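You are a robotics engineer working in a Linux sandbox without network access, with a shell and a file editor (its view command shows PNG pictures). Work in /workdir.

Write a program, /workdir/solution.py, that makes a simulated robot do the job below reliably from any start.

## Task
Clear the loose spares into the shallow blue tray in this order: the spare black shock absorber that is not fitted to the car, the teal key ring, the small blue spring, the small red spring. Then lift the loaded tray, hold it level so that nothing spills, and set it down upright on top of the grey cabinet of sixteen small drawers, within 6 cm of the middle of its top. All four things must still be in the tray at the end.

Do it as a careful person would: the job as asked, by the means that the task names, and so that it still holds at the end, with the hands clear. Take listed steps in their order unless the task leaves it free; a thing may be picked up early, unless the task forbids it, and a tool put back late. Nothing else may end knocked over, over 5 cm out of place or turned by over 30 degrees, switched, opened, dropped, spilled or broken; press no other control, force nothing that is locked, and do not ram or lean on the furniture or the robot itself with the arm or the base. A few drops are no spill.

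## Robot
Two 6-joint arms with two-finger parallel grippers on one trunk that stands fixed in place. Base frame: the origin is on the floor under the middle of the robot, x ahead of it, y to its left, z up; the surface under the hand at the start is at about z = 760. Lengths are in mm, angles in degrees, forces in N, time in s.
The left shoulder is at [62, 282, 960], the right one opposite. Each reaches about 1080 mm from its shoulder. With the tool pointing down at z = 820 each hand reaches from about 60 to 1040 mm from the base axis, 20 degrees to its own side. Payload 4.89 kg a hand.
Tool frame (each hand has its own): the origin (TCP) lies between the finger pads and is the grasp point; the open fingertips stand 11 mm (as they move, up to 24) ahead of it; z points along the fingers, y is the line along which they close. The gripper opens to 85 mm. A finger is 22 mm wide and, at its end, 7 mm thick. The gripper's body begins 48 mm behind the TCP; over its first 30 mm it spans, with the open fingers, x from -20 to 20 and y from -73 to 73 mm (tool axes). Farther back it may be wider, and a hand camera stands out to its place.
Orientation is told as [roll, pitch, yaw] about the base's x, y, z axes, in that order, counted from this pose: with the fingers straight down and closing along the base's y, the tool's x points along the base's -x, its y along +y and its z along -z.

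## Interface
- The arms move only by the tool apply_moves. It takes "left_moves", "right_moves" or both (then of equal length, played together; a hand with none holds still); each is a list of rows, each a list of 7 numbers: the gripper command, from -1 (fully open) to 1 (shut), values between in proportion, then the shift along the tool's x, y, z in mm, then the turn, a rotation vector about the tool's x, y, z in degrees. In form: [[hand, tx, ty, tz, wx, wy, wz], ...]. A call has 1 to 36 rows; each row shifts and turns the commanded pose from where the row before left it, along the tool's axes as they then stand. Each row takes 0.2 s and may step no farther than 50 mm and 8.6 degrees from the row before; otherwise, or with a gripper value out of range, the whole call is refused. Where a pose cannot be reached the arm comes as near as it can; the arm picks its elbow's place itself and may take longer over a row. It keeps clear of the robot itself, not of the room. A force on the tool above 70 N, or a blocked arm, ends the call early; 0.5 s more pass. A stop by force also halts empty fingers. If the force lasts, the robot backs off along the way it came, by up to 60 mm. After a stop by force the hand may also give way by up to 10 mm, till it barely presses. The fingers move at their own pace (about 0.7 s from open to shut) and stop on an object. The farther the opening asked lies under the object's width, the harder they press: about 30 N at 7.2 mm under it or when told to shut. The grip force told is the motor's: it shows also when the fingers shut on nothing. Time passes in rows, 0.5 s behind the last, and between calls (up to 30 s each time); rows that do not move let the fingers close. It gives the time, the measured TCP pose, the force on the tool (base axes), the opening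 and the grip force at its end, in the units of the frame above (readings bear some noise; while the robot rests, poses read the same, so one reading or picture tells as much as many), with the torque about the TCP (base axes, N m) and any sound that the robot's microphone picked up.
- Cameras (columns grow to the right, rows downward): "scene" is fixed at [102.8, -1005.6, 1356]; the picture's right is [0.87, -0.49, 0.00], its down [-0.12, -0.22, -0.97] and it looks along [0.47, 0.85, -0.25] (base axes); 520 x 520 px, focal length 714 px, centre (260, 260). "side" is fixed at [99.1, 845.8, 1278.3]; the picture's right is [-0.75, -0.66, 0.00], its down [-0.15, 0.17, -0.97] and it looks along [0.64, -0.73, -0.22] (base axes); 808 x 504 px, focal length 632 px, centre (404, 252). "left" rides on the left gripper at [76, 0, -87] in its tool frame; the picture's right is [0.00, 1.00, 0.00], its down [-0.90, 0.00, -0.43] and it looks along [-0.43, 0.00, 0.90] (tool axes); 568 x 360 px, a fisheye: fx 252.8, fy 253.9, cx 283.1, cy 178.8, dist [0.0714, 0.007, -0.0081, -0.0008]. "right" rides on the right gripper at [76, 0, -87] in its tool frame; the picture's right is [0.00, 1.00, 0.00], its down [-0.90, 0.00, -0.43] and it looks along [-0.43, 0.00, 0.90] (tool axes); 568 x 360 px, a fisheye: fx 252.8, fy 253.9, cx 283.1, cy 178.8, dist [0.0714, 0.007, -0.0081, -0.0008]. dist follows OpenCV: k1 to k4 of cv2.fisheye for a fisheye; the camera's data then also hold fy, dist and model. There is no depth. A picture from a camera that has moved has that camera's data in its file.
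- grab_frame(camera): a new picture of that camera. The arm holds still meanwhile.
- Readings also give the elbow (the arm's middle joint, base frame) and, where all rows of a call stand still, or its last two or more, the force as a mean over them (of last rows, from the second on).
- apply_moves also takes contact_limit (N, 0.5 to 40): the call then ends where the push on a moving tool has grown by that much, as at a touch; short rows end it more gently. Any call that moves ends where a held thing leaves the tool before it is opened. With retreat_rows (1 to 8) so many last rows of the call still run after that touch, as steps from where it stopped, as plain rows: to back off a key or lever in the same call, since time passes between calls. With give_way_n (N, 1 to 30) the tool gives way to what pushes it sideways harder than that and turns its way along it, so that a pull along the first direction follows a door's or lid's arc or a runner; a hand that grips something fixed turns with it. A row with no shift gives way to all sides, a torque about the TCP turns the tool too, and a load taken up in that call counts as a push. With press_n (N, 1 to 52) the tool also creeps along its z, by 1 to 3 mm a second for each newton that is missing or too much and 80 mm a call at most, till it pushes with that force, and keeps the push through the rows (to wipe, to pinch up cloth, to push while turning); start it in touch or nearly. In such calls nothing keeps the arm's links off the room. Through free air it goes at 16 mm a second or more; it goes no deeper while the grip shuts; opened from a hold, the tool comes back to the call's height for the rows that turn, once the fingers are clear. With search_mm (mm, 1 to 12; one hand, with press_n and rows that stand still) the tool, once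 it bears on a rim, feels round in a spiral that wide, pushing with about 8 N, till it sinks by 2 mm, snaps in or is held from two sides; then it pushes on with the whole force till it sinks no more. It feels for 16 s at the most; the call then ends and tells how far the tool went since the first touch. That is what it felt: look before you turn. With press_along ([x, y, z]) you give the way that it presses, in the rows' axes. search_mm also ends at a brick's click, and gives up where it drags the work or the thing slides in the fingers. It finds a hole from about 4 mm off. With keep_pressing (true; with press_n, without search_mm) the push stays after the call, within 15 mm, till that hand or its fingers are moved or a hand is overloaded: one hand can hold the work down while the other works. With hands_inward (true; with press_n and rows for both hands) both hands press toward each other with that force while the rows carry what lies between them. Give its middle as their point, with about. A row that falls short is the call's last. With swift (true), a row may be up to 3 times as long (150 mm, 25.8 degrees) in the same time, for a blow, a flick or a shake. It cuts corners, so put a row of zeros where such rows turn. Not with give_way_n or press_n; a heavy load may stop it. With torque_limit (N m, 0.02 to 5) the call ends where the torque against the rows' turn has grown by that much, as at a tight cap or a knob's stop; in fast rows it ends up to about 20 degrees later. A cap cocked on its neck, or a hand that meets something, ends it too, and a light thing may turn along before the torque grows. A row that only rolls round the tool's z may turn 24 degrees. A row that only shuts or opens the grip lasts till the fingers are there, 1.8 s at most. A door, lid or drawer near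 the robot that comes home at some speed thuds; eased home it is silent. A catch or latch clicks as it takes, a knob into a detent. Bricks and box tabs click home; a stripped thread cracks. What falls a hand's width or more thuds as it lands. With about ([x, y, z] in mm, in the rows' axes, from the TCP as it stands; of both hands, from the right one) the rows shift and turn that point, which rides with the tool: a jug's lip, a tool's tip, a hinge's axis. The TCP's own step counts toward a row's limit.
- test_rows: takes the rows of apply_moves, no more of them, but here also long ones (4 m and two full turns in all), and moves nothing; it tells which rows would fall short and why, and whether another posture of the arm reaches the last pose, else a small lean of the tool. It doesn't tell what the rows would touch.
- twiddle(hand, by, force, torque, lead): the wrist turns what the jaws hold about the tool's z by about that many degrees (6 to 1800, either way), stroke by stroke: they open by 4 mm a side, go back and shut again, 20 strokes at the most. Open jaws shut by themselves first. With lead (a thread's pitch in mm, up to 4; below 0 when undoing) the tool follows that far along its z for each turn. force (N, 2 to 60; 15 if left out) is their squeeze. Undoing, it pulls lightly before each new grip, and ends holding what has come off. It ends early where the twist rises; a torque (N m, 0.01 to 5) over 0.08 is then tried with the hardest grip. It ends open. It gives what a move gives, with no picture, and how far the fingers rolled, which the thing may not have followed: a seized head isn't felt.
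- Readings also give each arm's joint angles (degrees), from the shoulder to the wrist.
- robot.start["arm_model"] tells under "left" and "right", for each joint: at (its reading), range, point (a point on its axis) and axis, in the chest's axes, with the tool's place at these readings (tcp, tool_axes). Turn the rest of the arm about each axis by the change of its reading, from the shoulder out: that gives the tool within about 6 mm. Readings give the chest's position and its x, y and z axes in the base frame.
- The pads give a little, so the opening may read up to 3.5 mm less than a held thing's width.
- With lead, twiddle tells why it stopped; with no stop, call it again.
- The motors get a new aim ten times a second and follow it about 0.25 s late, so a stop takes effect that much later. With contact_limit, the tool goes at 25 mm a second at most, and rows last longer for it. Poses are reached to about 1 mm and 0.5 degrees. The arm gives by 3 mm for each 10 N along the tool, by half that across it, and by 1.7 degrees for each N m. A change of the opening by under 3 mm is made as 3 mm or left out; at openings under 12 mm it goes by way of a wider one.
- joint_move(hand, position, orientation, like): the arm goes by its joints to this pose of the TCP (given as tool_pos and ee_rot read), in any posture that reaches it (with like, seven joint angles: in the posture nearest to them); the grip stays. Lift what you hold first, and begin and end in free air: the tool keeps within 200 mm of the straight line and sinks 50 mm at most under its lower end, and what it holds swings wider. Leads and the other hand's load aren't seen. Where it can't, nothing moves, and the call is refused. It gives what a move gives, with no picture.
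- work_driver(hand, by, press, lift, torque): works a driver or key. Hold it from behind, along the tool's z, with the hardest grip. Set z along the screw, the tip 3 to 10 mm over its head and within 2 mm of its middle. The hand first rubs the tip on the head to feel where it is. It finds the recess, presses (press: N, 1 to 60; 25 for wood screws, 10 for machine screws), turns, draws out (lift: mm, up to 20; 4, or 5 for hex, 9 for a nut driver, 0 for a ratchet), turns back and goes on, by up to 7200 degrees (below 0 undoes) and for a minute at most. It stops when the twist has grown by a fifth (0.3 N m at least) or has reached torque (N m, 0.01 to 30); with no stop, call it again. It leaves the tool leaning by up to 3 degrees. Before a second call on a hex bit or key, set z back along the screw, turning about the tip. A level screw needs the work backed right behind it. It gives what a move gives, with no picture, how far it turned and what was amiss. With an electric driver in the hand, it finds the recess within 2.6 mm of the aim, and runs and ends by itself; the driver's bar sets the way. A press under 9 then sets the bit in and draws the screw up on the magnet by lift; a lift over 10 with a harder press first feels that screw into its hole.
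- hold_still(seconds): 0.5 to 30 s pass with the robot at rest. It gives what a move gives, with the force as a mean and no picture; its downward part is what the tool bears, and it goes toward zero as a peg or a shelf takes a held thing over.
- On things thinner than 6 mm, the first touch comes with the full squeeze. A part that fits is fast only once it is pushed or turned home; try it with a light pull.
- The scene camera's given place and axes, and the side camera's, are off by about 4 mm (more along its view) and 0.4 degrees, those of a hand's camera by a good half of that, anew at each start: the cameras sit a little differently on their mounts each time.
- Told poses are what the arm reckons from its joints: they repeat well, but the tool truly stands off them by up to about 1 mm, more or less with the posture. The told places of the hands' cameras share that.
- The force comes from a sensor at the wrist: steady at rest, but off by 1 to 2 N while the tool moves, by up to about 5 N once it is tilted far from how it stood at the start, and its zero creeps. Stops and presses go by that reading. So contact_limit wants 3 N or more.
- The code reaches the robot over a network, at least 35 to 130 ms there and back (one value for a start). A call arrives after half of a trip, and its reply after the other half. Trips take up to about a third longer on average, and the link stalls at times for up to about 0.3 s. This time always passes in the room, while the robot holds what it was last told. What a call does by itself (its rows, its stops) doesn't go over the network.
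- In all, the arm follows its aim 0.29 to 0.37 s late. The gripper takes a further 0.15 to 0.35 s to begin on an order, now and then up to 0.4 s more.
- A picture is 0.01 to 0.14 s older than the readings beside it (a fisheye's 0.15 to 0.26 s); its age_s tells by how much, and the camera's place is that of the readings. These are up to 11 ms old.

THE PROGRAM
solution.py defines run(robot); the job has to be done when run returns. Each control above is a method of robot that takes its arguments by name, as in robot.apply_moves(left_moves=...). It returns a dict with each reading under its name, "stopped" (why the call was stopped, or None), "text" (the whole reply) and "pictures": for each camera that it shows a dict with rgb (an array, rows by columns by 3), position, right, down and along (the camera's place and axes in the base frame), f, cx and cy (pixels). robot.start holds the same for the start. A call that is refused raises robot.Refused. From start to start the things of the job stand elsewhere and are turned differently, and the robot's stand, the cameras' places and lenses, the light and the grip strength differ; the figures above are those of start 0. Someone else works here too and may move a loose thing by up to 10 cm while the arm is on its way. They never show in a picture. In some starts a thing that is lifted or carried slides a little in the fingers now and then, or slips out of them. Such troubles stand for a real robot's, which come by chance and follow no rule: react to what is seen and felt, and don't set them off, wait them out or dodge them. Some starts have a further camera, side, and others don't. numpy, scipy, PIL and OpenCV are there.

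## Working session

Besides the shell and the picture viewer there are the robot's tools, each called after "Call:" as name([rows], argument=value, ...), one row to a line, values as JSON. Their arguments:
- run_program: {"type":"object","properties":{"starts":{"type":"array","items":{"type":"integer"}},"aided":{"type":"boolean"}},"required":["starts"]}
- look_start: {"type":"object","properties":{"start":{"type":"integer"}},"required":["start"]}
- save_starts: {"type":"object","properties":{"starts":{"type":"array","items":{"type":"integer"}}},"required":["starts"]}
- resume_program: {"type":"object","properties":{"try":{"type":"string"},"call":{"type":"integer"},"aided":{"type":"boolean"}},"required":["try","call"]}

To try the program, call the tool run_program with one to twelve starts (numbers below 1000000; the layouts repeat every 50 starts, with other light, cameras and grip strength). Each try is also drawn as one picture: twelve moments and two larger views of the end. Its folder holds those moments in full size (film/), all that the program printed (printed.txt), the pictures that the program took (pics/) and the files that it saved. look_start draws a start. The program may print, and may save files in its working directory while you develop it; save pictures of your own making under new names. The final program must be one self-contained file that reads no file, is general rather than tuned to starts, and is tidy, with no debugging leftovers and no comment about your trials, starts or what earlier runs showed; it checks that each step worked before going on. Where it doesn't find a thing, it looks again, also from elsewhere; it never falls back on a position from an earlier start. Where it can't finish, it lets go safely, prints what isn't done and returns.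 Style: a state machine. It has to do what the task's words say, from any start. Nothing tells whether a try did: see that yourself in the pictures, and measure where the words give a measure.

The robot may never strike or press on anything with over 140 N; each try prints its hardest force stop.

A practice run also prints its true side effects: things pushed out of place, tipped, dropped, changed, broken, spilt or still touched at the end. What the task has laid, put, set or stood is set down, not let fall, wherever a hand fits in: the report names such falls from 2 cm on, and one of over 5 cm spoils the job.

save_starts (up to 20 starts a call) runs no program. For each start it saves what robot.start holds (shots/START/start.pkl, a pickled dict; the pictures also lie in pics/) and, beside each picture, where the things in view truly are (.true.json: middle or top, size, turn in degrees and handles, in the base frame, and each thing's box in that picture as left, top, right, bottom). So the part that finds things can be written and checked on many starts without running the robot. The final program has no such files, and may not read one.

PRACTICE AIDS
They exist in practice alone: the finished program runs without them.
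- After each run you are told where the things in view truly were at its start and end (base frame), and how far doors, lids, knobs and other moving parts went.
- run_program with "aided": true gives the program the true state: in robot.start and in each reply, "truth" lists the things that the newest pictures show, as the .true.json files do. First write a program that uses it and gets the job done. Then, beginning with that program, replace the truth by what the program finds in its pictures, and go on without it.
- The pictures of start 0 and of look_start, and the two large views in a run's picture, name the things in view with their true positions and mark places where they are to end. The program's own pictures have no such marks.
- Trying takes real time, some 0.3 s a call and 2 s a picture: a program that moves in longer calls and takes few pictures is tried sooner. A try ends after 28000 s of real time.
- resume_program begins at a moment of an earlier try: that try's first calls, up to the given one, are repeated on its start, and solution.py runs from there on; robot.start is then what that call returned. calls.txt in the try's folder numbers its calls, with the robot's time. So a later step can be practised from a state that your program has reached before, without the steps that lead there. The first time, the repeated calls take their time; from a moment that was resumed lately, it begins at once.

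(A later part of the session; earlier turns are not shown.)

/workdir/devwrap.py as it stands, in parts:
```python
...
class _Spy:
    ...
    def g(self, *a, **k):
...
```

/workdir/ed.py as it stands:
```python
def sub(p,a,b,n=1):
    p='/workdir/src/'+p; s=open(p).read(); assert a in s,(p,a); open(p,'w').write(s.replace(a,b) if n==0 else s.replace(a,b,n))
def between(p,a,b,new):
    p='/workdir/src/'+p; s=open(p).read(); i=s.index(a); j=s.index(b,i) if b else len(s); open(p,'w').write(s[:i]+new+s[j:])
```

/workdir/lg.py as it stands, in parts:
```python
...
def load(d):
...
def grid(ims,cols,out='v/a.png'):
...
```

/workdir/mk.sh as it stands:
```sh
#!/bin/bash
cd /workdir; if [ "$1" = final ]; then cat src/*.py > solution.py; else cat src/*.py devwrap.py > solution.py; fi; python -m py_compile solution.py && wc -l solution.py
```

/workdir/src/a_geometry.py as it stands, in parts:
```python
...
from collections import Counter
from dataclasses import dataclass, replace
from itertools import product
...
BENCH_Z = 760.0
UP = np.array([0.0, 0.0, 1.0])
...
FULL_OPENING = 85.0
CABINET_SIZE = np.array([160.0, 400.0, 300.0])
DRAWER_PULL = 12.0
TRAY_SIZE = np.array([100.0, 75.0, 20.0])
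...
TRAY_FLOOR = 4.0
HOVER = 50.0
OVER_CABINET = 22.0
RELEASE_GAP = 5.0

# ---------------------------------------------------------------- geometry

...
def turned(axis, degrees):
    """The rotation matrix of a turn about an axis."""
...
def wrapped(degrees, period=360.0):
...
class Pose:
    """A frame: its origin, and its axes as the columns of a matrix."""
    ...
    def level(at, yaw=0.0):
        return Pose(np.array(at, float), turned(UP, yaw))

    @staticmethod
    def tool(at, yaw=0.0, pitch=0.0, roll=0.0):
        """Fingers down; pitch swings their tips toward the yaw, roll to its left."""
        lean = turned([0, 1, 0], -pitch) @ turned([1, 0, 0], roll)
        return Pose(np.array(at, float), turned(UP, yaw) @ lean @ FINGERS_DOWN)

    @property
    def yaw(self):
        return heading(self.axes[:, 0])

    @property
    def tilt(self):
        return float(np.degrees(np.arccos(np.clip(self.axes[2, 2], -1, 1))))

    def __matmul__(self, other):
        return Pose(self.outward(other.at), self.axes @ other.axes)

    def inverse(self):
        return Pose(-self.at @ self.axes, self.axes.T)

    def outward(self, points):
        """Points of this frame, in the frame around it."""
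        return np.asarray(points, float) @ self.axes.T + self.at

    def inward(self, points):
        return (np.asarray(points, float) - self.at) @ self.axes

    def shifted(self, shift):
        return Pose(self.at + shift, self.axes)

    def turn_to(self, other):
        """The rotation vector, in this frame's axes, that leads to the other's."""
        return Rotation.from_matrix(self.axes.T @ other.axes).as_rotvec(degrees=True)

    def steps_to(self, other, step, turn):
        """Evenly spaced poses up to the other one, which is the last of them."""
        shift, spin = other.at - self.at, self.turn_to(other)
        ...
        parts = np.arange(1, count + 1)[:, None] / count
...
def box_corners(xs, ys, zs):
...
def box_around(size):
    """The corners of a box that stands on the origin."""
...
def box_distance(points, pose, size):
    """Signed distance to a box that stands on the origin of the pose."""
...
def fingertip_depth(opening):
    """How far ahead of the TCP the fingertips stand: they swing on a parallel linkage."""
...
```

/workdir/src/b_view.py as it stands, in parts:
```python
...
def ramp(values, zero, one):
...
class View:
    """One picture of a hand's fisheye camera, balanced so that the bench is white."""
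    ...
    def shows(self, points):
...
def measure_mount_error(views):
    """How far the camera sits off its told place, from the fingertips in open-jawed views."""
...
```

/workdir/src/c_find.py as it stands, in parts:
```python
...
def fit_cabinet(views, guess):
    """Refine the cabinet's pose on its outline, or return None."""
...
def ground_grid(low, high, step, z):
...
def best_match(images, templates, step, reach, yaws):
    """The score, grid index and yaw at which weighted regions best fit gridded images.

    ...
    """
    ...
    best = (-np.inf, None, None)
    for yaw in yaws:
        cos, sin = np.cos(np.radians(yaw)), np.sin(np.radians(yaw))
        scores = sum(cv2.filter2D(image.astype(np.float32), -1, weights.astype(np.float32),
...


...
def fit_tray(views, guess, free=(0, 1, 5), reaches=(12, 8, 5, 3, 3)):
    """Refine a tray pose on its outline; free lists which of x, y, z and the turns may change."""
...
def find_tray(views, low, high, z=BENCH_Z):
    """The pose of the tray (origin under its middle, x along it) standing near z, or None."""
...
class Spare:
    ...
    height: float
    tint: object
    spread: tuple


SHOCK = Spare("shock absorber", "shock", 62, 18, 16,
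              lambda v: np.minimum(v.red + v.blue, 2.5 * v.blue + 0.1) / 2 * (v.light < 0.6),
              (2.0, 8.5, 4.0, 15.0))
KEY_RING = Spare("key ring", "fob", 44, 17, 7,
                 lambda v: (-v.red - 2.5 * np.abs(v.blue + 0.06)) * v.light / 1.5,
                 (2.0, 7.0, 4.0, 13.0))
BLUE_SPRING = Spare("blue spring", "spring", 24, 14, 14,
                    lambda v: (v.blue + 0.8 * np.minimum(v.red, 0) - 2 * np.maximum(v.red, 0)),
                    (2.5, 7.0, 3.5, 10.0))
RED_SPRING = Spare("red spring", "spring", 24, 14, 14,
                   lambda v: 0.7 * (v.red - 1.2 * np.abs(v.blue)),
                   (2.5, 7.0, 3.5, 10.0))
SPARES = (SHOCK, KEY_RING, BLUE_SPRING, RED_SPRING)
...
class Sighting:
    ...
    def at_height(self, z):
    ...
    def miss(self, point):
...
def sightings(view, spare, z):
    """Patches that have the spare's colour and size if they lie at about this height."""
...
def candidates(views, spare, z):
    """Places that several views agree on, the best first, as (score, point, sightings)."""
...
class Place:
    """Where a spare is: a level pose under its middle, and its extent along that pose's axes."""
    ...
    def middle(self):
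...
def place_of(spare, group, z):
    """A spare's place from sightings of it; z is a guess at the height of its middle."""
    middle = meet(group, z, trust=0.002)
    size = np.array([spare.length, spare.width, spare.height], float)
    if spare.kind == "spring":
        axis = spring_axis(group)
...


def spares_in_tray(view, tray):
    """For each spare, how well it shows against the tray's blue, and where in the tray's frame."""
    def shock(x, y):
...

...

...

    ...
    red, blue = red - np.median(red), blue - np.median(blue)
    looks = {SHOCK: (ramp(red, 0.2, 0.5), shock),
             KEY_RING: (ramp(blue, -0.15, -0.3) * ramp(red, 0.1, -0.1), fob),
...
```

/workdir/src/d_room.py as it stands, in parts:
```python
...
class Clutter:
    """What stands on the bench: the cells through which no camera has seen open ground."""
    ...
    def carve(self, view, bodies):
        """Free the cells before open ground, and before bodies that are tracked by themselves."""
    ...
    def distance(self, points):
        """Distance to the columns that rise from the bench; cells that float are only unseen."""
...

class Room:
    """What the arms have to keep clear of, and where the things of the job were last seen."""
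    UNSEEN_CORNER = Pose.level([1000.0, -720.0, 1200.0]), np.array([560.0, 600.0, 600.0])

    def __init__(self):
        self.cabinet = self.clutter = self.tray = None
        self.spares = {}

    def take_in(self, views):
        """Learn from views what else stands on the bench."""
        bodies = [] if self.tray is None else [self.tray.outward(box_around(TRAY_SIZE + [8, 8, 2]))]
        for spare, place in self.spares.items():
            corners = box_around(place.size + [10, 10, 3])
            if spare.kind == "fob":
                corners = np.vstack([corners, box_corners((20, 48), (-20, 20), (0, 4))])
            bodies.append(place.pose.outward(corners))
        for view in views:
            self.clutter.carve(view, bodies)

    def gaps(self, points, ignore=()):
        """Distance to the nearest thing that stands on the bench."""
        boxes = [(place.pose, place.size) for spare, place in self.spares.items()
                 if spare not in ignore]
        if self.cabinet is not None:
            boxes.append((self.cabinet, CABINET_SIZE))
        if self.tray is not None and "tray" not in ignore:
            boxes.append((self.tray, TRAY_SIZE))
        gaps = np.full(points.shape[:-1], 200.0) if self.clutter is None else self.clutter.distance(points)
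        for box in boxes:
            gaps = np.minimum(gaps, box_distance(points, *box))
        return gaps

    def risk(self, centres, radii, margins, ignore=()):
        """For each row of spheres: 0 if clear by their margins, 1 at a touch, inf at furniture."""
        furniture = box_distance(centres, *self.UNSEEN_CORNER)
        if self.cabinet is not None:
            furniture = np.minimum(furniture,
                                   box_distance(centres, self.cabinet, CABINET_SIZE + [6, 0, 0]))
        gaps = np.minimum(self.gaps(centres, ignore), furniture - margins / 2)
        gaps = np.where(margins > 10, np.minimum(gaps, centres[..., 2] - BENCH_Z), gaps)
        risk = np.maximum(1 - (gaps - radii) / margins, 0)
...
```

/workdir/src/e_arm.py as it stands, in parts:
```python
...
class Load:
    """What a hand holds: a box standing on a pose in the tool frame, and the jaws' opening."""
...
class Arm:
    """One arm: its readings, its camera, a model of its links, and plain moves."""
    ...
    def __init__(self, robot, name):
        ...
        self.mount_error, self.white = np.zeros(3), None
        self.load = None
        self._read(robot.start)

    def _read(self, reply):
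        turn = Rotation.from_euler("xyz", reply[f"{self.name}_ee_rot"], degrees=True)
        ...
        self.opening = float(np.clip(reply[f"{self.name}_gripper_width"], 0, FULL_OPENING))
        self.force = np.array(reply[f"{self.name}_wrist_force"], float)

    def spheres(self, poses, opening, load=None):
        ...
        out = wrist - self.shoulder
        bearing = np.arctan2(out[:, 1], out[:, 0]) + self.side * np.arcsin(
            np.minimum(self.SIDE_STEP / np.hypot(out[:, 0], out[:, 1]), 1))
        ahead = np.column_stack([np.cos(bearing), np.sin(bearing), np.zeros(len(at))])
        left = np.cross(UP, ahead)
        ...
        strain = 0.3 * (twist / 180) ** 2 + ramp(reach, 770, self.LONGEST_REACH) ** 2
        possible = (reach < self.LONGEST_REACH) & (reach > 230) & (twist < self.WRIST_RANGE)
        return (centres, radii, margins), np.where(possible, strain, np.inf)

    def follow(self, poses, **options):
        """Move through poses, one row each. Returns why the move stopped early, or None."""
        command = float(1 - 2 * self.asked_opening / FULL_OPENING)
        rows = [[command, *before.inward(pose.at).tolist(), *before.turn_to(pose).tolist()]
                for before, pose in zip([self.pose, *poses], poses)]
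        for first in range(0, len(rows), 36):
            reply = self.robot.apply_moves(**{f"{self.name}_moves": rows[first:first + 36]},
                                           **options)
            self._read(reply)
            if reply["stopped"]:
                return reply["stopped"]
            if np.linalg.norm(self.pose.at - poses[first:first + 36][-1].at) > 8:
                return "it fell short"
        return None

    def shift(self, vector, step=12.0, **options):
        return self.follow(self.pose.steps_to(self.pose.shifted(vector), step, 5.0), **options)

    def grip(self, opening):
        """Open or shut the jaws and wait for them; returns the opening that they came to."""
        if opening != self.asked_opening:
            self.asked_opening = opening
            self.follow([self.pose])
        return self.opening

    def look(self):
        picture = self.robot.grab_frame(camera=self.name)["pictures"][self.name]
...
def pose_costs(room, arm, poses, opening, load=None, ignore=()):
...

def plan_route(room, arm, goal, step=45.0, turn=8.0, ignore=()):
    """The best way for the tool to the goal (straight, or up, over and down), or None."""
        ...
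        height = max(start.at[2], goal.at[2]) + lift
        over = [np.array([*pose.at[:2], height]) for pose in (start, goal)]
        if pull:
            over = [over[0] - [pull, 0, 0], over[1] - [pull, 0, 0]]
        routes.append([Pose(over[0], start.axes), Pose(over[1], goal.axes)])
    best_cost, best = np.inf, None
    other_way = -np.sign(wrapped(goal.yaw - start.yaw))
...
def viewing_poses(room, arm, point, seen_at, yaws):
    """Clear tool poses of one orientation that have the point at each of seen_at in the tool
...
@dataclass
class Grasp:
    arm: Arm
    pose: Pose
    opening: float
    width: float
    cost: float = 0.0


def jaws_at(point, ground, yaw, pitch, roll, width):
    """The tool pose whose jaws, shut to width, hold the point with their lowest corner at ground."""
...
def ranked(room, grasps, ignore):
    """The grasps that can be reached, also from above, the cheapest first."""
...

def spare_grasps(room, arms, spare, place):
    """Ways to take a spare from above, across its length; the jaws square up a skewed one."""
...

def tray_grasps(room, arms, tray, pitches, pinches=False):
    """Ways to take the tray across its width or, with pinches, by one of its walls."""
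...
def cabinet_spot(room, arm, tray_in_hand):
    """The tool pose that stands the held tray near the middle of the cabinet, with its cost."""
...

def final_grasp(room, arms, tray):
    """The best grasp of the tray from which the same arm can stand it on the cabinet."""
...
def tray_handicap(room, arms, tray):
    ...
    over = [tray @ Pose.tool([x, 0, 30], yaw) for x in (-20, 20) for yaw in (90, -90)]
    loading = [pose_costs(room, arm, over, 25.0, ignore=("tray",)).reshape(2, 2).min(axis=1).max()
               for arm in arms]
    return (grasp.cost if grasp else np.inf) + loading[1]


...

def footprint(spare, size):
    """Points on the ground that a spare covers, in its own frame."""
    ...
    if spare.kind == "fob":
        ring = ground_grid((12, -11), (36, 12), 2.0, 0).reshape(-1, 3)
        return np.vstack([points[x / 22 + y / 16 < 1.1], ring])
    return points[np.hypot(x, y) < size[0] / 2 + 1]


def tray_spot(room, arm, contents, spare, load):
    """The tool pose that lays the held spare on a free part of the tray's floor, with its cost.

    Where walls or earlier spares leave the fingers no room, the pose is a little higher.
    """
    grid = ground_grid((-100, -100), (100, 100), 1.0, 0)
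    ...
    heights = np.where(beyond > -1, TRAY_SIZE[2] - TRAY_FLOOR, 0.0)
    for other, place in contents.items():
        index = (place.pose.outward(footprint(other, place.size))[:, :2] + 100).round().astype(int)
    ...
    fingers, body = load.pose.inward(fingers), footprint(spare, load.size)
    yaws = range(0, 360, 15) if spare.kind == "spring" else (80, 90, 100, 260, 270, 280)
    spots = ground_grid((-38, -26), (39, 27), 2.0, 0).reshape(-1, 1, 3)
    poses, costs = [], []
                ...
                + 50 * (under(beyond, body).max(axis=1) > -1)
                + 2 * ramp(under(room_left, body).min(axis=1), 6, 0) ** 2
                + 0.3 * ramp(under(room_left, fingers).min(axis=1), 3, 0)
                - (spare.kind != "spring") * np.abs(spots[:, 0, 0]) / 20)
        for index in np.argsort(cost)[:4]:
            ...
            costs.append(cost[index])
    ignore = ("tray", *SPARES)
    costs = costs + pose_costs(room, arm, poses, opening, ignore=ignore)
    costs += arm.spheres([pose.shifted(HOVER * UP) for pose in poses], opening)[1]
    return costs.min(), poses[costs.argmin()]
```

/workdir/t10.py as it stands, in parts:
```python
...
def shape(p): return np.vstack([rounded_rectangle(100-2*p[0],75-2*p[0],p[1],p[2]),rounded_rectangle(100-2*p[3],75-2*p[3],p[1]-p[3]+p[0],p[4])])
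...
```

```bash
cd /workdir && python - <<'E'
from ed import *
sub('a_geometry.py','OVER_CABINET = 22.0','SKIM = 22.0')
sub('e_arm.py','OVER_CABINET','SKIM',0)
sub('a_geometry.py','''    def turn_to(self, other):''','''    def facing_like(self, other):
        """This level pose or its half turn, whichever is nearer to the other's yaw."""
        return Pose.level(self.at, other.yaw + wrapped(self.yaw - other.yaw, 180))

    def turn_to(self, other):''')

# contents of the tray
sub('c_find.py','''"""For each spare, how well it shows against the tray's blue, and where in the tray's frame."""''','''"""The spares that show against the tray's blue, each with its pose in the tray's frame."""''')
between('c_find.py','    looks = {SHOCK',None,'''    looks = {SHOCK: (ramp(red, 0.2, 0.5), shock, 0.6),
             KEY_RING: (ramp(blue, -0.15, -0.3) * ramp(red, 0.1, -0.1), fob, 0.35),
             BLUE_SPRING: (ramp(blue + 0.7 * np.minimum(red, 0.2), 0.08, 0.2), spring, 0.11),
             RED_SPRING: (ramp(red + 0.5 * np.minimum(blue, 0), 0.45, 0.8), spring, 0.15)}
    unclaimed, found = view.shows(tray.outward(grid)), {}
    for spare, (image, template, least) in looks.items():
        yaws = (0,) if spare.kind == "spring" else range(0, 360, 4)
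        score, index, yaw = best_match([image * unclaimed], template, 1.0, 34, yaws)
        if score > least:
            found[spare] = Pose.level([*grid[index][:2], TRAY_FLOOR], yaw)
            if spare is SHOCK:
                unclaimed = unclaimed & (box_distance(grid, found[spare], (52, 21, 20)) > 0)
    return found
''')
sub('c_find.py','''    tint: object
    spread: tuple
''','''    tint: object
    spread: tuple

    @property
    def size(self):
        return np.array([self.length, self.width, self.height], float)
''')
sub('c_find.py','''    size = np.array([spare.length, spare.width, spare.height], float)
''','''    size = spare.size
''')

between('d_room.py','class Room:',None,'''class Room:
    """What the arms have to keep clear of, and where the things of the job were last seen.

    The places of the spares on the bench are in the base frame, those of the tray's contents
    in the tray's. The tray is None while it is in a hand or not found.
    """
    UNSEEN_CORNER = Pose.level([1000.0, -720.0, 1200.0]), np.array([560.0, 600.0, 600.0])

    def __init__(self):
        self.cabinet = self.clutter = self.tray = None
        self.spares, self.contents = {}, {}

    @property
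    def cabinet_top(self):
        return self.cabinet.outward(CABINET_SIZE * UP)

    def ground_under(self, point):
        over_cabinet = (np.abs(self.cabinet.inward(point)[:2]) < CABINET_SIZE[:2] / 2).all()
        return np.array([*point[:2], self.cabinet_top[2] if over_cabinet else BENCH_Z])

    def take_in(self, views):
        """Learn from views what else stands on the bench."""
        bodies = [] if self.tray is None else [self.tray.outward(box_around(TRAY_SIZE + [8, 8, 2]))]
        for spare, place in self.spares.items():
            corners = box_around(place.size + [10, 10, 3])
            if spare.kind == "fob":
                corners = np.vstack([corners, box_corners((10, 40), (-22, 22), (0, 4))])
            bodies.append(place.pose.outward(corners))
        for view in views:
            self.clutter.carve(view, bodies)

    def find_spare(self, views, spare, z, near=None):
        """The place of a spare outside the tray that two or more views agree on, or None."""
        for _, point, group in candidates(views, spare, z):
            in_tray = self.tray is not None and box_distance(point, self.tray, TRAY_SIZE + 6 * UP) < 0
            too_far = near is not None and np.linalg.norm(point - near) > 200
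            if len(group) > 1 and not in_tray and not too_far:
                return place_of(spare, group, z)
        return None

    def furniture_gaps(self, points):
        """Distance to the cabinet, to its drawers' pulls and to where the cameras do not look."""
        boxes = [self.UNSEEN_CORNER]
        if self.cabinet is not None:
            pulls = self.cabinet @ Pose.level([-CABINET_SIZE[0] / 2, 0, 30])
            boxes += [(self.cabinet, CABINET_SIZE),
                      (pulls, (2 * DRAWER_PULL, *CABINET_SIZE[1:] - 30))]
        return np.min([box_distance(points, *box) for box in boxes], axis=0)

    def thing_gaps(self, points, ignore=()):
        """Distance to the nearest loose thing."""
        boxes = {spare: (place.pose, place.size) for spare, place in self.spares.items()}
        if self.tray is not None:
            boxes["tray"] = self.tray, TRAY_SIZE
            boxes.update({spare: (self.tray @ place.pose, place.size)
                          for spare, place in self.contents.items()})
        gaps = [box_distance(points, *box) for thing, box in boxes.items() if thing not in ignore]
        if self.clutter is not None:
            gaps.append(self.clutter.distance(points))
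        return np.min(gaps + [np.full(points.shape[:-1], 200.0)], axis=0)

    def gaps(self, points, ignore=()):
        return np.minimum(self.thing_gaps(points, ignore), self.furniture_gaps(points))

    def risk(self, centres, radii, margins, ignore=()):
        """For each row of spheres: 0 if clear by their margins, 1 at a touch, inf at furniture."""
        furniture = self.furniture_gaps(centres) - margins / 2
        gaps = np.minimum(self.thing_gaps(centres, ignore), furniture)
        gaps = np.where(margins > 10, np.minimum(gaps, centres[..., 2] - BENCH_Z), gaps)
        risk = np.maximum(1 - (gaps - radii) / margins, 0)
        hits = (furniture - radii < -3).any(axis=-1)
        return np.where(hits, np.inf, risk.max(axis=-1) + 0.03 * risk.sum(axis=-1))
''')

# arm
sub('e_arm.py','''        self.force = np.array(reply[f"{self.name}_wrist_force"], float)
''','')
sub('e_arm.py','''        bearing = np.arctan2(out[:, 1], out[:, 0]) + self.side * np.arcsin(
            np.minimum(self.SIDE_STEP / np.hypot(out[:, 0], out[:, 1]), 1))
''','''        radius = np.hypot(out[:, 0], out[:, 1])
        bearing = (np.arctan2(out[:, 1], out[:, 0])
                   + self.side * np.arcsin(np.minimum(self.SIDE_STEP / radius, 1)))
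''')
sub('e_arm.py','''        possible = (reach < self.LONGEST_REACH) & (reach > 230) & (twist < self.WRIST_RANGE)
''','''        possible = ((reach < self.LONGEST_REACH) & (reach > 230) & (radius > 200)
                    & (at[:, 0] > 280) & (twist < self.WRIST_RANGE))
''')
between('e_arm.py','    def follow(','    def grip(','''    def follow(self, poses, **options):
        """Move through poses, one row each. Returns why the move stopped early, or None."""
        command = float(1 - 2 * self.asked_opening / FULL_OPENING)
        for first in range(0, len(poses), 36):
            part = poses[first:first + 36]
            rows = [[command, *before.inward(pose.at).tolist(), *before.turn_to(pose).tolist()]
                    for before, pose in zip([self.pose, *part], part)]
            try:
                reply = self.robot.apply_moves(**{f"{self.name}_moves": rows}, **options)
            except self.robot.Refused as refusal:
                return str(refusal)
            self._read(reply)
            if reply["stopped"]:
                return reply["stopped"]
            if np.linalg.norm(self.pose.at - part[-1].at) > 8:
                return "it fell short"
        return None

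    def shift(self, *legs, step=8.0):
        """Move by these vectors one after the other, without turning."""
        path = [self.pose]
        for leg in legs:
            path += path[-1].steps_to(path[-1].shifted(leg), step, 5.0)
        return self.follow(path[1:])

''')
sub('e_arm.py','step=45.0, turn=8.0','step=42.0, turn=7.5')
sub('e_arm.py','''        over = [np.array([*pose.at[:2], height]) for pose in (start, goal)]
        if pull:
            over = [over[0] - [pull, 0, 0], over[1] - [pull, 0, 0]]
        routes.append([Pose(over[0], start.axes), Pose(over[1], goal.axes)])
''','''        routes.append([Pose(np.array([max(end.at[0] - pull, min(end.at[0], 420)), end.at[1], height]),
                            end.axes) for end in (start, goal)])
''')
sub('e_arm.py','''class Grasp:
    arm: Arm
    pose: Pose
    opening: float
    width: float
    cost: float = 0.0
''','''class Grasp:
    """A tool pose, the opening on the way there, the width gripped, and the skew to it."""
    arm: Arm
    pose: Pose
    opening: float
    width: float
    cost: float
    skew: float = 0.0
''')
between('e_arm.py','def spare_grasps(','def tray_grasps','''def tip_height(spare, place):
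    """How far above the ground the fingertips take a spare."""
    return 9.0 if place.upright else 0.7 if spare.kind == "fob" else 2.0


def spare_grasps(room, arms, spare, place):
    """Ways to take a spare from above, across its length; the jaws square up a skewed one."""
    skews = (range(-90, 90, 15) if place.upright
             else {"shock": (-8, 0, 8), "spring": (-20, -10, 0, 10, 20),
                   "fob": range(-50, 51, 10)}[spare.kind])
    rolls = (0, -4, 4) if spare.kind == "fob" else (0, -4, 4, -8, 8)
    point = place.middle - (4 * place.pose.axes[:, 0] if spare.kind == "fob" else 0)
    grasps = []
    for skew, flip, pitch, roll in product(skews, (0, 180), range(-36, 37, 6), rolls):
        slant = 0 if place.upright else np.radians(skew)
        pose = jaws_at(point, place.pose.at[2] + tip_height(spare, place),
                       place.pose.yaw + skew + flip, pitch, roll, spare.width)
        opening = round(np.hypot(spare.length * np.sin(slant), spare.width * np.cos(slant))) + 15
        cost = (pitch / 22) ** 2 + (roll / 5) ** 2 + (slant / 0.4) ** 2
        grasps += [Grasp(arm, pose, opening, spare.width, cost, skew) for arm in arms]
    return ranked(room, grasps, (spare,))


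''')
sub('e_arm.py','''        ring = ground_grid((12, -11), (36, 12), 2.0, 0).reshape(-1, 3)
        return np.vstack([points[x / 22 + y / 16 < 1.1], ring])
''','''        ring_and_chain = ground_grid((8, -6), (33, 19), 2.0, 0).reshape(-1, 3)
        return np.vstack([points[x / 22 + y / 16 < 1.1], ring_and_chain])
''')
sub('e_arm.py','def tray_spot(room, arm, contents, spare, load):','def tray_spot(room, arm, spare, load, slack):')
sub('e_arm.py','''    Where walls or earlier spares leave the fingers no room, the pose is a little higher.
''','''    The spare is given slack at both ends. Where walls or earlier spares leave the fingers no
    room, the pose is a little higher.
''')
sub('e_arm.py','for other, place in contents.items():','for other, place in room.contents.items():')
sub('e_arm.py','''    yaws = range(0, 360, 15) if spare.kind == "spring" else (80, 90, 100, 260, 270, 280)
''','''    loose = np.vstack([body + [slack, 0, 0], body - [slack, 0, 0]])
''')
sub('e_arm.py','''    for yaw in yaws:
        def under''','''    for yaw in range(0, 360, 10):
        def under''')
sub('e_arm.py','''                + 2 * ramp(under(room_left, body).min(axis=1), 6, 0) ** 2
''','''                + 2 * ramp(under(room_left, body).min(axis=1), 5, 0) ** 2
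                + 2 * ramp(under(beyond, loose).max(axis=1), -3, 1) ** 2
''')
sub('e_arm.py','''- (spare.kind != "spring") * np.abs(spots[:, 0, 0]) / 20)''','''- (spare.kind != "spring") * np.abs(under(grid[..., 0], body)).min(axis=1) / 12)''')
sub('e_arm.py','''    ignore = ("tray", *SPARES)
    costs = costs + pose_costs(room, arm, poses, opening, ignore=ignore)
''','''    costs = costs + pose_costs(room, arm, poses, opening, ignore=("tray", *room.contents))
''')
sub('e_arm.py','''    loading = [pose_costs(room, arm, over, 25.0, ignore=("tray",)).reshape(2, 2).min(axis=1).max()
               for arm in arms]
    return (grasp.cost if grasp else np.inf) + loading[1]
''','''    loading = [pose_costs(room, arm, over, 25.0, ignore=("tray", *room.contents))
               .reshape(2, 2).min(axis=1).max() for arm in arms]
    return (grasp.cost if grasp else np.inf) + loading[1]
''')
E
cat > src/f_job.py <<'E'


# ---------------------------------------------------------------- the job

class Setback(Exception):
    """A step did not work; the job goes on from a fresh look."""


class Job:
    """The state machine. A state is a method that returns the next state, or None at the end.

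    choose -> find_cabinet, scan_bench                       (what is where)
           -> locate -> pick -> put -> inspect               (once for each spare)
           -> take_tray or shift_tray -> set_tray -> inspect (to the cabinet, or to a handier place)
           -> finish
    A setback in any state leads to recover, and too many of them to give_up.
    """
    HIGH_VIEWS = (((500, 200, 1250), 0, 15), ((700, 250, 1250), 0, 15))
    BENCH_VIEWS = {
        "left": (((600, 380, 1000), -30, 0), ((720, 230, 980), -90, 0), ((760, -40, 960), -25, 15),
                 ((620, 20, 980), -90, 0), ((450, 100, 1000), 0, 0)),
        "right": (((430, -300, 1000), 0, 0), ((640, -400, 940), 45, 0), ((790, -200, 930), 10, 10),
                  ((740, -100, 960), 110, 0), ((620, -200, 980), 90, 0))}
    SEARCH_SHIFTS = np.array([(0, 0, 0), (-30, 70, 20), (-50, -70, 20)])
    MOST_STEPS, MOST_SETBACKS = 160, 20

    def __init__(self, robot):
        self.arms = Arm(robot, "left"), Arm(robot, "right")
        self.room = Room()
        self.arm = self.arms[0]
        self.spare = self.stand = self.taken_from = None
        self.laid, self.hidden = {}, set()
        self.tries, self.tried_grasps = Counter(), []

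    def run(self):
        state = self.choose
        while state is not None:
            self.tries["step"] += 1
            if self.tries["step"] > self.MOST_STEPS or self.tries["setback"] > self.MOST_SETBACKS:
                state = self.give_up
            try:
                state = state()
            except Setback as setback:
                print(f"Setback: {setback}.")
                self.tries["setback"] += 1
                state = self.recover

    # ---- moves and looks that the states share

    def go(self, arm, goal):
        """Take an arm to a pose, with the other one out of its way."""
        for other in self.arms:
            if other is not arm and np.linalg.norm(other.pose.at - other.rest.at) > 20:
                self.travel(other, other.rest)
        self.travel(arm, goal)

    def travel(self, arm, goal):
        pace = {"step": 25.0, "turn": 5.0} if arm.load else {}
        path = plan_route(self.room, arm, goal, **pace)
        if path is None:
            raise Setback(f"there is no clear way for the {arm.name} arm")
        stopped = arm.follow(path)
        self.check_grip(arm)
        if stopped:
            raise Setback(f"the {arm.name} arm stopped: {stopped}")

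    def lower(self, arm, goal, feel=0.0):
        """Come down to the goal, and by feel farther; returns how far above it a touch came."""
        near = goal.shifted(3 * UP)
        path = arm.pose.steps_to(near.shifted(18 * UP), 5.0, 2.0)
        path += path[-1].steps_to(near, 2.0, 2.0)
        path += near.steps_to(goal.shifted(-feel * UP), 0.8, 2.0)
        arm.follow(path, contact_limit=4)
        self.check_grip(arm)
        return arm.pose.at[2] - goal.at[2]

    def lift(self, arm, height):
        """Lift the load; next to the cabinet, first draw it out from under the drawers' pulls."""
        cabinet = self.room.cabinet
        corners = cabinet.inward(arm.held.outward(box_around(arm.load.size)))
        draw = min(corners[:, 0].max() + CABINET_SIZE[0] / 2 + 2 * DRAWER_PULL, 25)
        in_front = (np.abs(corners).min(axis=0)[1:] < CABINET_SIZE[1:] / 2).all()
        legs = [3 * UP, -draw * cabinet.axes[:, 0]] if draw > 0 and in_front else []
        arm.shift(*legs, height * UP, step=6)
        self.check_grip(arm)

    def close_on(self, arm, pose, size, width):
        arm.grip(0)
        arm.load = Load(arm.pose.inverse() @ pose, size, max(arm.opening, width - 4))
        self.check_grip(arm)

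    def check_grip(self, arm):
        if arm.load and arm.opening < 0.6 * arm.load.width:
            self.lose_load(arm)

    def lose_load(self, arm):
        """The load is not in the hand: it is to be looked for under it."""
        below = Pose.level(self.room.ground_under(arm.held.at), arm.held.yaw)
        if self.spare:
            self.room.spares[self.spare] = Place(below, arm.load.size)
        else:
            self.room.tray = below
        arm.load = None
        raise Setback(f"the {self.spare.name if self.spare else 'tray'} is not in the hand")

    def best_of(self, grasps):
        """The cheapest grasp, counting against each how like it is to those already tried."""
        def likeness(pose):
            return sum(np.exp(-(np.linalg.norm(pose.at - old.at)
                                + np.linalg.norm(pose.turn_to(old))) / 15)
                       for old in self.tried_grasps)

        if not grasps:
            raise Setback("there is no room for a grasp")
        best = min(grasps[:200], key=lambda grasp: grasp.cost + 1.5 * likeness(grasp.pose))
        self.tried_grasps.append(best.pose)
        self.arm = best.arm
        return best

    def look_at(self, arms, point, seen_at, yaws):
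        """Views of a point by the arm that is best placed for it."""
        plans = [(*viewing_poses(self.room, arm, point, seen_at, yaws), arm) for arm in arms]
        cost, poses, arm = min(plans, key=lambda plan: plan[0] - plan[2].side * point[1] / 400)
        if not np.isfinite(cost):
            raise Setback("there is no place to look from")
        views = []
        for pose in poses:
            self.go(arm, pose)
            views.append(arm.look())
        return views

    def look_at_tray(self, arm, aside=0):
        """Find the tray from close above, after a search round its last place if need be."""
        room = self.room
        seen_at = close = (0, aside, 85) if self.tray_is_up else (50, aside, 105)
        searches = [(40, 0, 220), (90, 120, 220), (0, -120, 220)]
        for _ in range(6):
            last = room.tray
            yaws = sorted(range(-150, 151, 30), key=lambda y: abs(wrapped(y - arm.pose.yaw - 180)))
            view, = self.look_at([arm], last.at + 10 * UP, [seen_at], yaws)
            tray = find_tray([view], last.at - 190, last.at + 190, last.at[2])
            if tray is not None:
                room.tray = tray.facing_like(last)
                if seen_at is close and np.linalg.norm(tray.at - last.at) < 30:
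                    return view
                seen_at = close
            elif searches and not self.tray_is_up:
                seen_at = searches.pop(0)
            else:
                break
        room.tray = None
        raise Setback("the tray is not where it was")

    def confirm_tray(self, arm):
        """Look for the tray under the hand; returns the motion from where it was thought to be."""
        last = self.room.tray
        tray = fit_tray([arm.look()], last)
        if tray is None or np.linalg.norm(tray.at - last.at) > 6:
            raise Setback("the tray has moved")
        self.room.tray = tray
        return tray @ last.inverse()

    def look_at_held_tray(self, arm):
        """Make sure that the tray is in the hand, and measure how it sits there."""
        view = arm.look()
        for reach in (12, 30):
            tray = fit_tray([view], arm.held, free=range(6), reaches=(reach, 12, 8, 5, 3, 3))
            if tray is not None and np.linalg.norm(tray.at - arm.held.at) < 20:
                arm.load.pose = arm.pose.inverse() @ tray
                return
        if arm.opening < 1.5:
            self.lose_load(arm)

    @property
    def tray_is_up(self):
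        return self.room.tray is not None and self.room.tray.at[2] > self.room.cabinet_top[2] - 20

    # ---- states: what is where

    def choose(self):
        room = self.room
        if room.cabinet is None:
            return self.find_cabinet
        if self.arm.load:
            return self.set_tray if not self.spare else self.put if room.tray else self.scan_bench
        self.spare = next((spare for spare in SPARES if spare not in room.contents), None)
        if room.tray is None or self.spare not in (None, *room.spares):
            return self.scan_bench
        if self.tray_is_up:
            centred = np.linalg.norm(room.tray.at - room.cabinet_top) < 50
            return self.shift_tray if self.spare else self.finish if centred else self.take_tray
        if self.tries["shift"] < 4 and tray_handicap(room, self.arms, room.tray) > 2.5:
            return self.shift_tray
        return self.locate if self.spare else self.take_tray

    def find_cabinet(self):
        left, right = self.arms
        if self.tries["cabinet"] == len(self.SEARCH_SHIFTS):
            return self.give_up
        shift = self.SEARCH_SHIFTS[self.tries["cabinet"]]
        self.tries["cabinet"] += 1
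        for arm in (right, left):
            self.travel(arm, arm.rest)
            arm.look()
        views = []
        for at, yaw, pitch in self.HIGH_VIEWS:
            self.go(left, Pose.tool(at + shift, yaw, pitch))
            views.append(left.look())
        self.room.cabinet = find_cabinet(views)
        return self.choose

    def scan_bench(self):
        room, first = self.room, self.room.clutter is None
        if self.tries["scan"] == len(self.SEARCH_SHIFTS):
            return self.give_up
        shift = self.SEARCH_SHIFTS[self.tries["scan"]]
        self.tries["scan"] += 1
        views = []
        for arm in self.arms:
            poses = [Pose.tool(at + shift, yaw, pitch) for at, yaw, pitch in self.BENCH_VIEWS[arm.name]]
            for pose, cost in zip(poses, pose_costs(room, arm, poses, arm.opening, arm.load)):
                if cost < 4:
                    self.go(arm, pose)
                    views.append(arm.look())
        if first:
            early = {arm: arm.calibrate() for arm in self.arms}
            views = [view for arm in self.arms for view in early[arm] if view.origin[2] < 1200]
            room.cabinet = fit_cabinet(sum(early.values(), []), room.cabinet) or room.cabinet
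            room.clutter = Clutter(room.cabinet)
        room.tray = room.tray or find_tray(views, (250, -550), (1100, 550))
        for spare in SPARES:
            if spare not in (*room.spares, *room.contents) and not (self.arm.load and spare is self.spare):
                place = room.find_spare(views, spare, BENCH_Z + 15)
                if place is not None:
                    room.spares[spare] = place
                elif spare in self.laid:
                    room.contents[spare] = self.laid[spare]
                    self.hidden.add(spare)
        room.take_in(sum(early.values(), []) if first else views)
        if room.tray and (self.arm.load or self.spare in (None, *room.spares, *room.contents)):
            self.tries["scan"] = 0
        return self.choose

    def inspect(self):
        """See which of the spares that belong in the tray by now are in it."""
        room, arm = self.room, self.arm
        due = {*room.contents, self.spare} - {None}
        missing = set(due)
        for aside in (0, 45, -45):
            seen = spares_in_tray(self.look_at_tray(arm, aside), room.tray)
            for spare in missing & seen.keys():
                last = room.contents.get(spare, Place(seen[spare], spare.size))
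                room.contents[spare] = Place(seen[spare].facing_like(last.pose), last.size)
                room.spares.pop(spare, None)
                missing.remove(spare)
            if not missing & room.contents.keys() - self.hidden:
                break
        for spare in missing & room.contents.keys() - self.hidden:
            print(f"The {spare.name} does not show in the tray.")
            del room.contents[spare]
        return self.choose

    # ---- states: a spare

    def locate(self):
        room, spare = self.room, self.spare
        last = room.spares[spare].middle
        for height, yaws in ((125, (0, -30, 30, -60, 60, -90, 90)), (190, (90, -90, 60, -60, 0))):
            views = self.look_at(self.arms, last, ((30, 55, height), (30, -55, height)), yaws)
            place = room.find_spare(views, spare, last[2], near=last)
            if place is not None:
                room.spares[spare] = place
                room.take_in(views)
                close = height < 150 and np.linalg.norm(place.middle - last) < 40
                return self.pick if close else self.locate
        del room.spares[spare]
        raise Setback(f"the {spare.name} is not where it was")

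    def pick(self):
        room, spare = self.room, self.spare
        place = room.spares[spare]
        grasp = self.best_of(spare_grasps(room, self.arms, spare, place))
        arm = grasp.arm
        arm.grip(grasp.opening)
        self.go(arm, grasp.pose.shifted(HOVER * UP))
        seen = [s for s in sightings(arm.look(), spare, place.middle[2]) if s.miss(place.middle) < 6]
        if not seen:
            raise Setback(f"the {spare.name} does not show under the hand")
        shift = seen[0].at_height(place.middle[2]) - place.middle
        above = self.lower(arm, grasp.pose.shifted(shift), feel=0 if place.upright else 12)
        if above > 4:
            raise Setback(f"something is in the way of the {spare.name}")
        if not place.upright:
            rise = (above + tip_height(spare, place)
                    + fingertip_depth(grasp.width) - fingertip_depth(grasp.opening))
            shift = seen[0].at_height(place.middle[2] + rise) - place.middle
            arm.shift(grasp.pose.at + shift - arm.pose.at)
        squared = Pose.level(place.pose.at + shift, place.pose.yaw + grasp.skew)
        self.close_on(arm, squared, place.size, spare.width)
        del room.spares[spare]
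        doubtful = abs(arm.opening - spare.width) > 3 or (abs(grasp.skew) > 20 and not place.upright)
        if doubtful and self.tries["regrip", spare] < 3:
            self.tries["regrip", spare] += 1
            arm.shift(way_into_the_open(room, place.middle), step=4)
            room.spares[spare] = Place(arm.release(grasp.opening), place.size)
            arm.shift(HOVER * UP)
            arm.grip(FULL_OPENING)
            return self.locate
        self.lift(arm, HOVER)
        return self.put

    def put(self):
        room, spare, arm = self.room, self.spare, self.arm
        self.look_at_tray(arm)
        slack = (2 if spare.kind == "spring" else 5) + 5 * self.tries["put", spare]
        cost, goal = tray_spot(room, arm, spare, arm.load, slack)
        if not np.isfinite(cost):
            raise Setback("the hand cannot reach into the tray")
        self.go(arm, goal.shifted(35 * UP))
        goal = self.confirm_tray(arm) @ goal
        above = self.lower(arm, goal, feel=3)
        self.confirm_tray(arm)
        if above > (8 if self.tries["put", spare] < 2 else 19):
            self.tries["put", spare] += 1
            raise Setback(f"the {spare.name} met something above the tray's floor")
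        size = arm.load.size
        pose = room.tray.inverse() @ arm.release(arm.opening + RELEASE_GAP)
        self.laid[spare] = room.contents[spare] = Place(pose, size)
        arm.shift(HOVER * UP)
        arm.grip(FULL_OPENING)
        return self.inspect

    # ---- states: the tray

    def shift_tray(self):
        """Take up the tray, by a wall if need be, to stand it where there is room round it."""
        def grasps(arms):
            return tray_grasps(self.room, arms, self.room.tray, (-20, 0, 20), pinches=True)

        self.tries["shift"] += 1
        self.look_at_tray(next((grasp.arm for grasp in grasps(self.arms)), self.arm))
        grasp = self.best_of(grasps(self.arms))
        stand = better_stand(self.room, self.arms, grasp)
        if stand is None:
            raise Setback("there is no better place for the tray")
        return self.take_up(grasp, stand)

    def take_tray(self):
        self.look_at_tray(next((grasp.arm for grasp in final_grasps(self.room, self.arms, self.room.tray)), self.arm))
        return self.take_up(self.best_of(final_grasps(self.room, self.arms, self.room.tray, 3)), None)

    def take_up(self, grasp, stand):
        room, arm = self.room, grasp.arm
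        self.spare, self.stand = None, stand
        arm.grip(grasp.opening)
        self.go(arm, grasp.pose.shifted(HOVER * UP))
        goal = self.confirm_tray(arm) @ grasp.pose
        if self.lower(arm, goal) > 3:
            raise Setback("something is in the way of the tray")
        self.confirm_tray(arm)
        self.close_on(arm, room.tray, TRAY_SIZE, grasp.width)
        self.taken_from, room.tray = room.tray, None
        self.lift(arm, SKIM)
        return self.set_tray

    def set_tray(self):
        """Carry the tray level to its stand on the bench or, with none, to the cabinet."""
        room, arm = self.room, self.arm
        self.look_at_held_tray(arm)
        for back in (0,) if self.stand else (170, 0):
            self.go(arm, self.tray_goal(arm).shifted(SKIM * UP - back * room.cabinet.axes[:, 0]))
            self.look_at_held_tray(arm)
        goal = self.tray_goal(arm)
        if self.lower(arm, goal, feel=8) > 16:
            raise Setback("something is under the tray")
        held = arm.release(min(arm.opening + 14, FULL_OPENING))
        room.tray = Pose.level(room.ground_under(held.at), held.yaw)
        arm.shift(SKIM * UP, step=6)
        if not self.tray_is_up:
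            arm.shift((HOVER - SKIM) * UP)
            arm.grip(FULL_OPENING)
        return self.inspect

    def tray_goal(self, arm):
        if self.stand is not None:
            return self.stand @ arm.load.pose.inverse()
        cost, goal = cabinet_spot(self.room, arm, arm.load.pose)
        if not np.isfinite(cost):
            self.stand = self.taken_from
            raise Setback("the tray has turned in the hand, and needs a new grip")
        return goal

    # ---- states: setbacks and the end

    def recover(self):
        room, arm = self.room, self.arm
        if not arm.load:
            arm.grip(max(arm.asked_opening, 20))
        if room.cabinet is not None:
            height = arm.pose.at[2] - room.ground_under(arm.pose.at)[2]
            if height < HOVER + 15:
                arm.shift((SKIM if arm.pose.at[2] > room.cabinet_top[2] else HOVER) * UP)
        self.check_grip(arm)
        if arm.load:
            return self.choose
        arm.grip(FULL_OPENING)
        lost = room.spares.get(self.spare)
        fell_near = room.tray and (not lost or np.linalg.norm(lost.middle - room.tray.at) < 150)
        if fell_near and self.tries["inspected"] != self.tries["setback"] - 1:
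            self.tries["inspected"] = self.tries["setback"]
            return self.inspect
        return self.choose

    def give_up(self):
        """Set down what is held, and tell what is left to do."""
        room, arm = self.room, self.arm
        if arm.load:
            spot = Pose.level(open_spots(room, arm.held.at)[0], arm.held.yaw)
            goal = spot @ arm.load.pose.inverse()
            with suppress(Setback):
                self.go(arm, goal.shifted(HOVER * UP))
            if arm.load:
                with suppress(Setback):
                    self.lower(arm, goal.shifted((arm.pose.at - goal.at) * (1 - UP)), feel=10)
            arm.load = None
            arm.grip(min(arm.opening + 14, FULL_OPENING))
            arm.shift(HOVER * UP)
        undone = [f"the {spare.name} is not in the tray" for spare in SPARES
                  if spare not in room.contents]
        print("Not done:", "; ".join(undone + ["the tray is not set on the cabinet."]))
        return self.park()

    def finish(self):
        for spare in self.hidden:
            print(f"The {spare.name} was laid in the tray, but could not be made out there again.")
        off = np.linalg.norm(self.room.tray.at - self.room.cabinet_top)
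        print(f"Done: the loaded tray stands {off:.0f} mm from the middle of the cabinet's top.")
        return self.park()

    def park(self):
        for arm in self.arms:
            with suppress(Setback):
                self.travel(arm, arm.rest)


def run(robot):
    Job(robot).run()
E
python - <<'E'
import sys; sys.path.insert(0,'/workdir')
from ed import *
sub('a_geometry.py','from dataclasses','from contextlib import suppress\nfrom dataclasses')
sub('e_arm.py','''        self.load = None
        self._read(robot.start)
''','''        self.load = None
        self.first_views = []
        self._read(robot.start)
''')
between('e_arm.py','    def look(self):','# ------','''    @property
    def held(self):
        """The pose of the load."""
        return self.pose @ self.load.pose

    def release(self, opening):
        """Let go of the load; returns its pose."""
        pose, self.load = self.held, None
        self.grip(opening)
        return pose

    def look(self):
        picture = self.robot.grab_frame(camera=self.name)["pictures"][self.name]
        view = View(picture, self.pose, self.opening, self.mount_error, self.white)
        self.white = view.white if self.white is None else self.white
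        if self.first_views is not None:
            self.first_views.append(view)
        return view

    def calibrate(self):
        """Measure the camera's place in the views so far, and return them corrected for it."""
        views, self.first_views = self.first_views, None
        self.mount_error = measure_mount_error(views)
        return [View(v.picture, v.tool, v.opening, self.mount_error, self.white) for v in views]


''')
between('e_arm.py','def final_grasp(','def footprint','''def final_grasps(room, arms, tray, count=1):
    """The best few grasps of the tray from which the same arm can stand it on the cabinet."""
    best = []
    for grasp in tray_grasps(room, arms, tray, (-28, -22, -16, 0, 16, 22, 28)):
        if len(best) == count and grasp.cost >= best[-1].cost:
            break
        grasp.cost += cabinet_spot(room, grasp.arm, grasp.pose.inverse() @ tray)[0]
        if np.isfinite(grasp.cost):
            best = sorted(best + [grasp], key=lambda g: g.cost)[:count]
    return best


def tray_handicap(room, arms, tray):
    """How awkward it is to load the tray where it stands, and to take it up from there."""
    over = [tray @ Pose.tool([x, 0, 30], yaw) for x in (-20, 20) for yaw in (90, -90)]
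    loading = [pose_costs(room, arm, over, 25.0, ignore=("tray", *room.contents))
               .reshape(2, 2).min(axis=1).max() for arm in arms]
    return min((grasp.cost for grasp in final_grasps(room, arms, tray)), default=np.inf) + loading[1]


def open_spots(room, near):
    """Points on the bench within easy reach, the most open and the nearest first."""
    spots = ground_grid((460, -200), (760, 260), 15.0, BENCH_Z).reshape(-1, 3)
    clearance = np.minimum(room.gaps(spots + 8 * UP, ignore=("tray", *room.contents)), 130)
    return spots[np.argsort(0.1 * np.linalg.norm(spots - near, axis=1) - clearance)]


def way_into_the_open(room, point):
    """A short level shift that takes a point away from what stands near it."""
    shifts = np.array([25 * turned(UP, yaw)[:, 0] for yaw in range(0, 360, 20)])
    return shifts[(room.gaps(point + shifts) + room.gaps(point + shifts + 60 * UP)).argmax()]


def better_stand(room, arms, grasp):
    """A clear, handy place on the bench to which this grasp can bring the tray, or None."""
    in_hand = grasp.pose.inverse() @ room.tray
    best_cost, best = np.inf, None
    for spot, turn in product(open_spots(room, room.tray.at)[:12:4], range(-90, 91, 30)):
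        tray = Pose.level(spot, room.tray.yaw + turn)
        cost = (turn / 150) ** 2 + pose_costs(room, grasp.arm, [tray @ in_hand.inverse()],
                                              grasp.opening, ignore=("tray", *room.contents))[0]
        if cost < best_cost:
            cost += tray_handicap(room, arms, tray)
        if cost < best_cost:
            best_cost, best = cost, tray
    return best


''')
E
sed -n '/^def tray_grasps/,/^def final_grasps/p' src/e_arm.py | head -5; ./mk.sh final
```

```text
def tray_grasps(room, arms, tray, pitches, pinches=False):
    """Ways to take the tray across its width or, with pinches, by one of its walls."""
    holds = [([x, 0], 0, TRAY_SIZE[1], FULL_OPENING, 2.5, (x / 25) ** 2)
             for x in range(-24, 25, 12)]
    if pinches:
1663 solution.py
```

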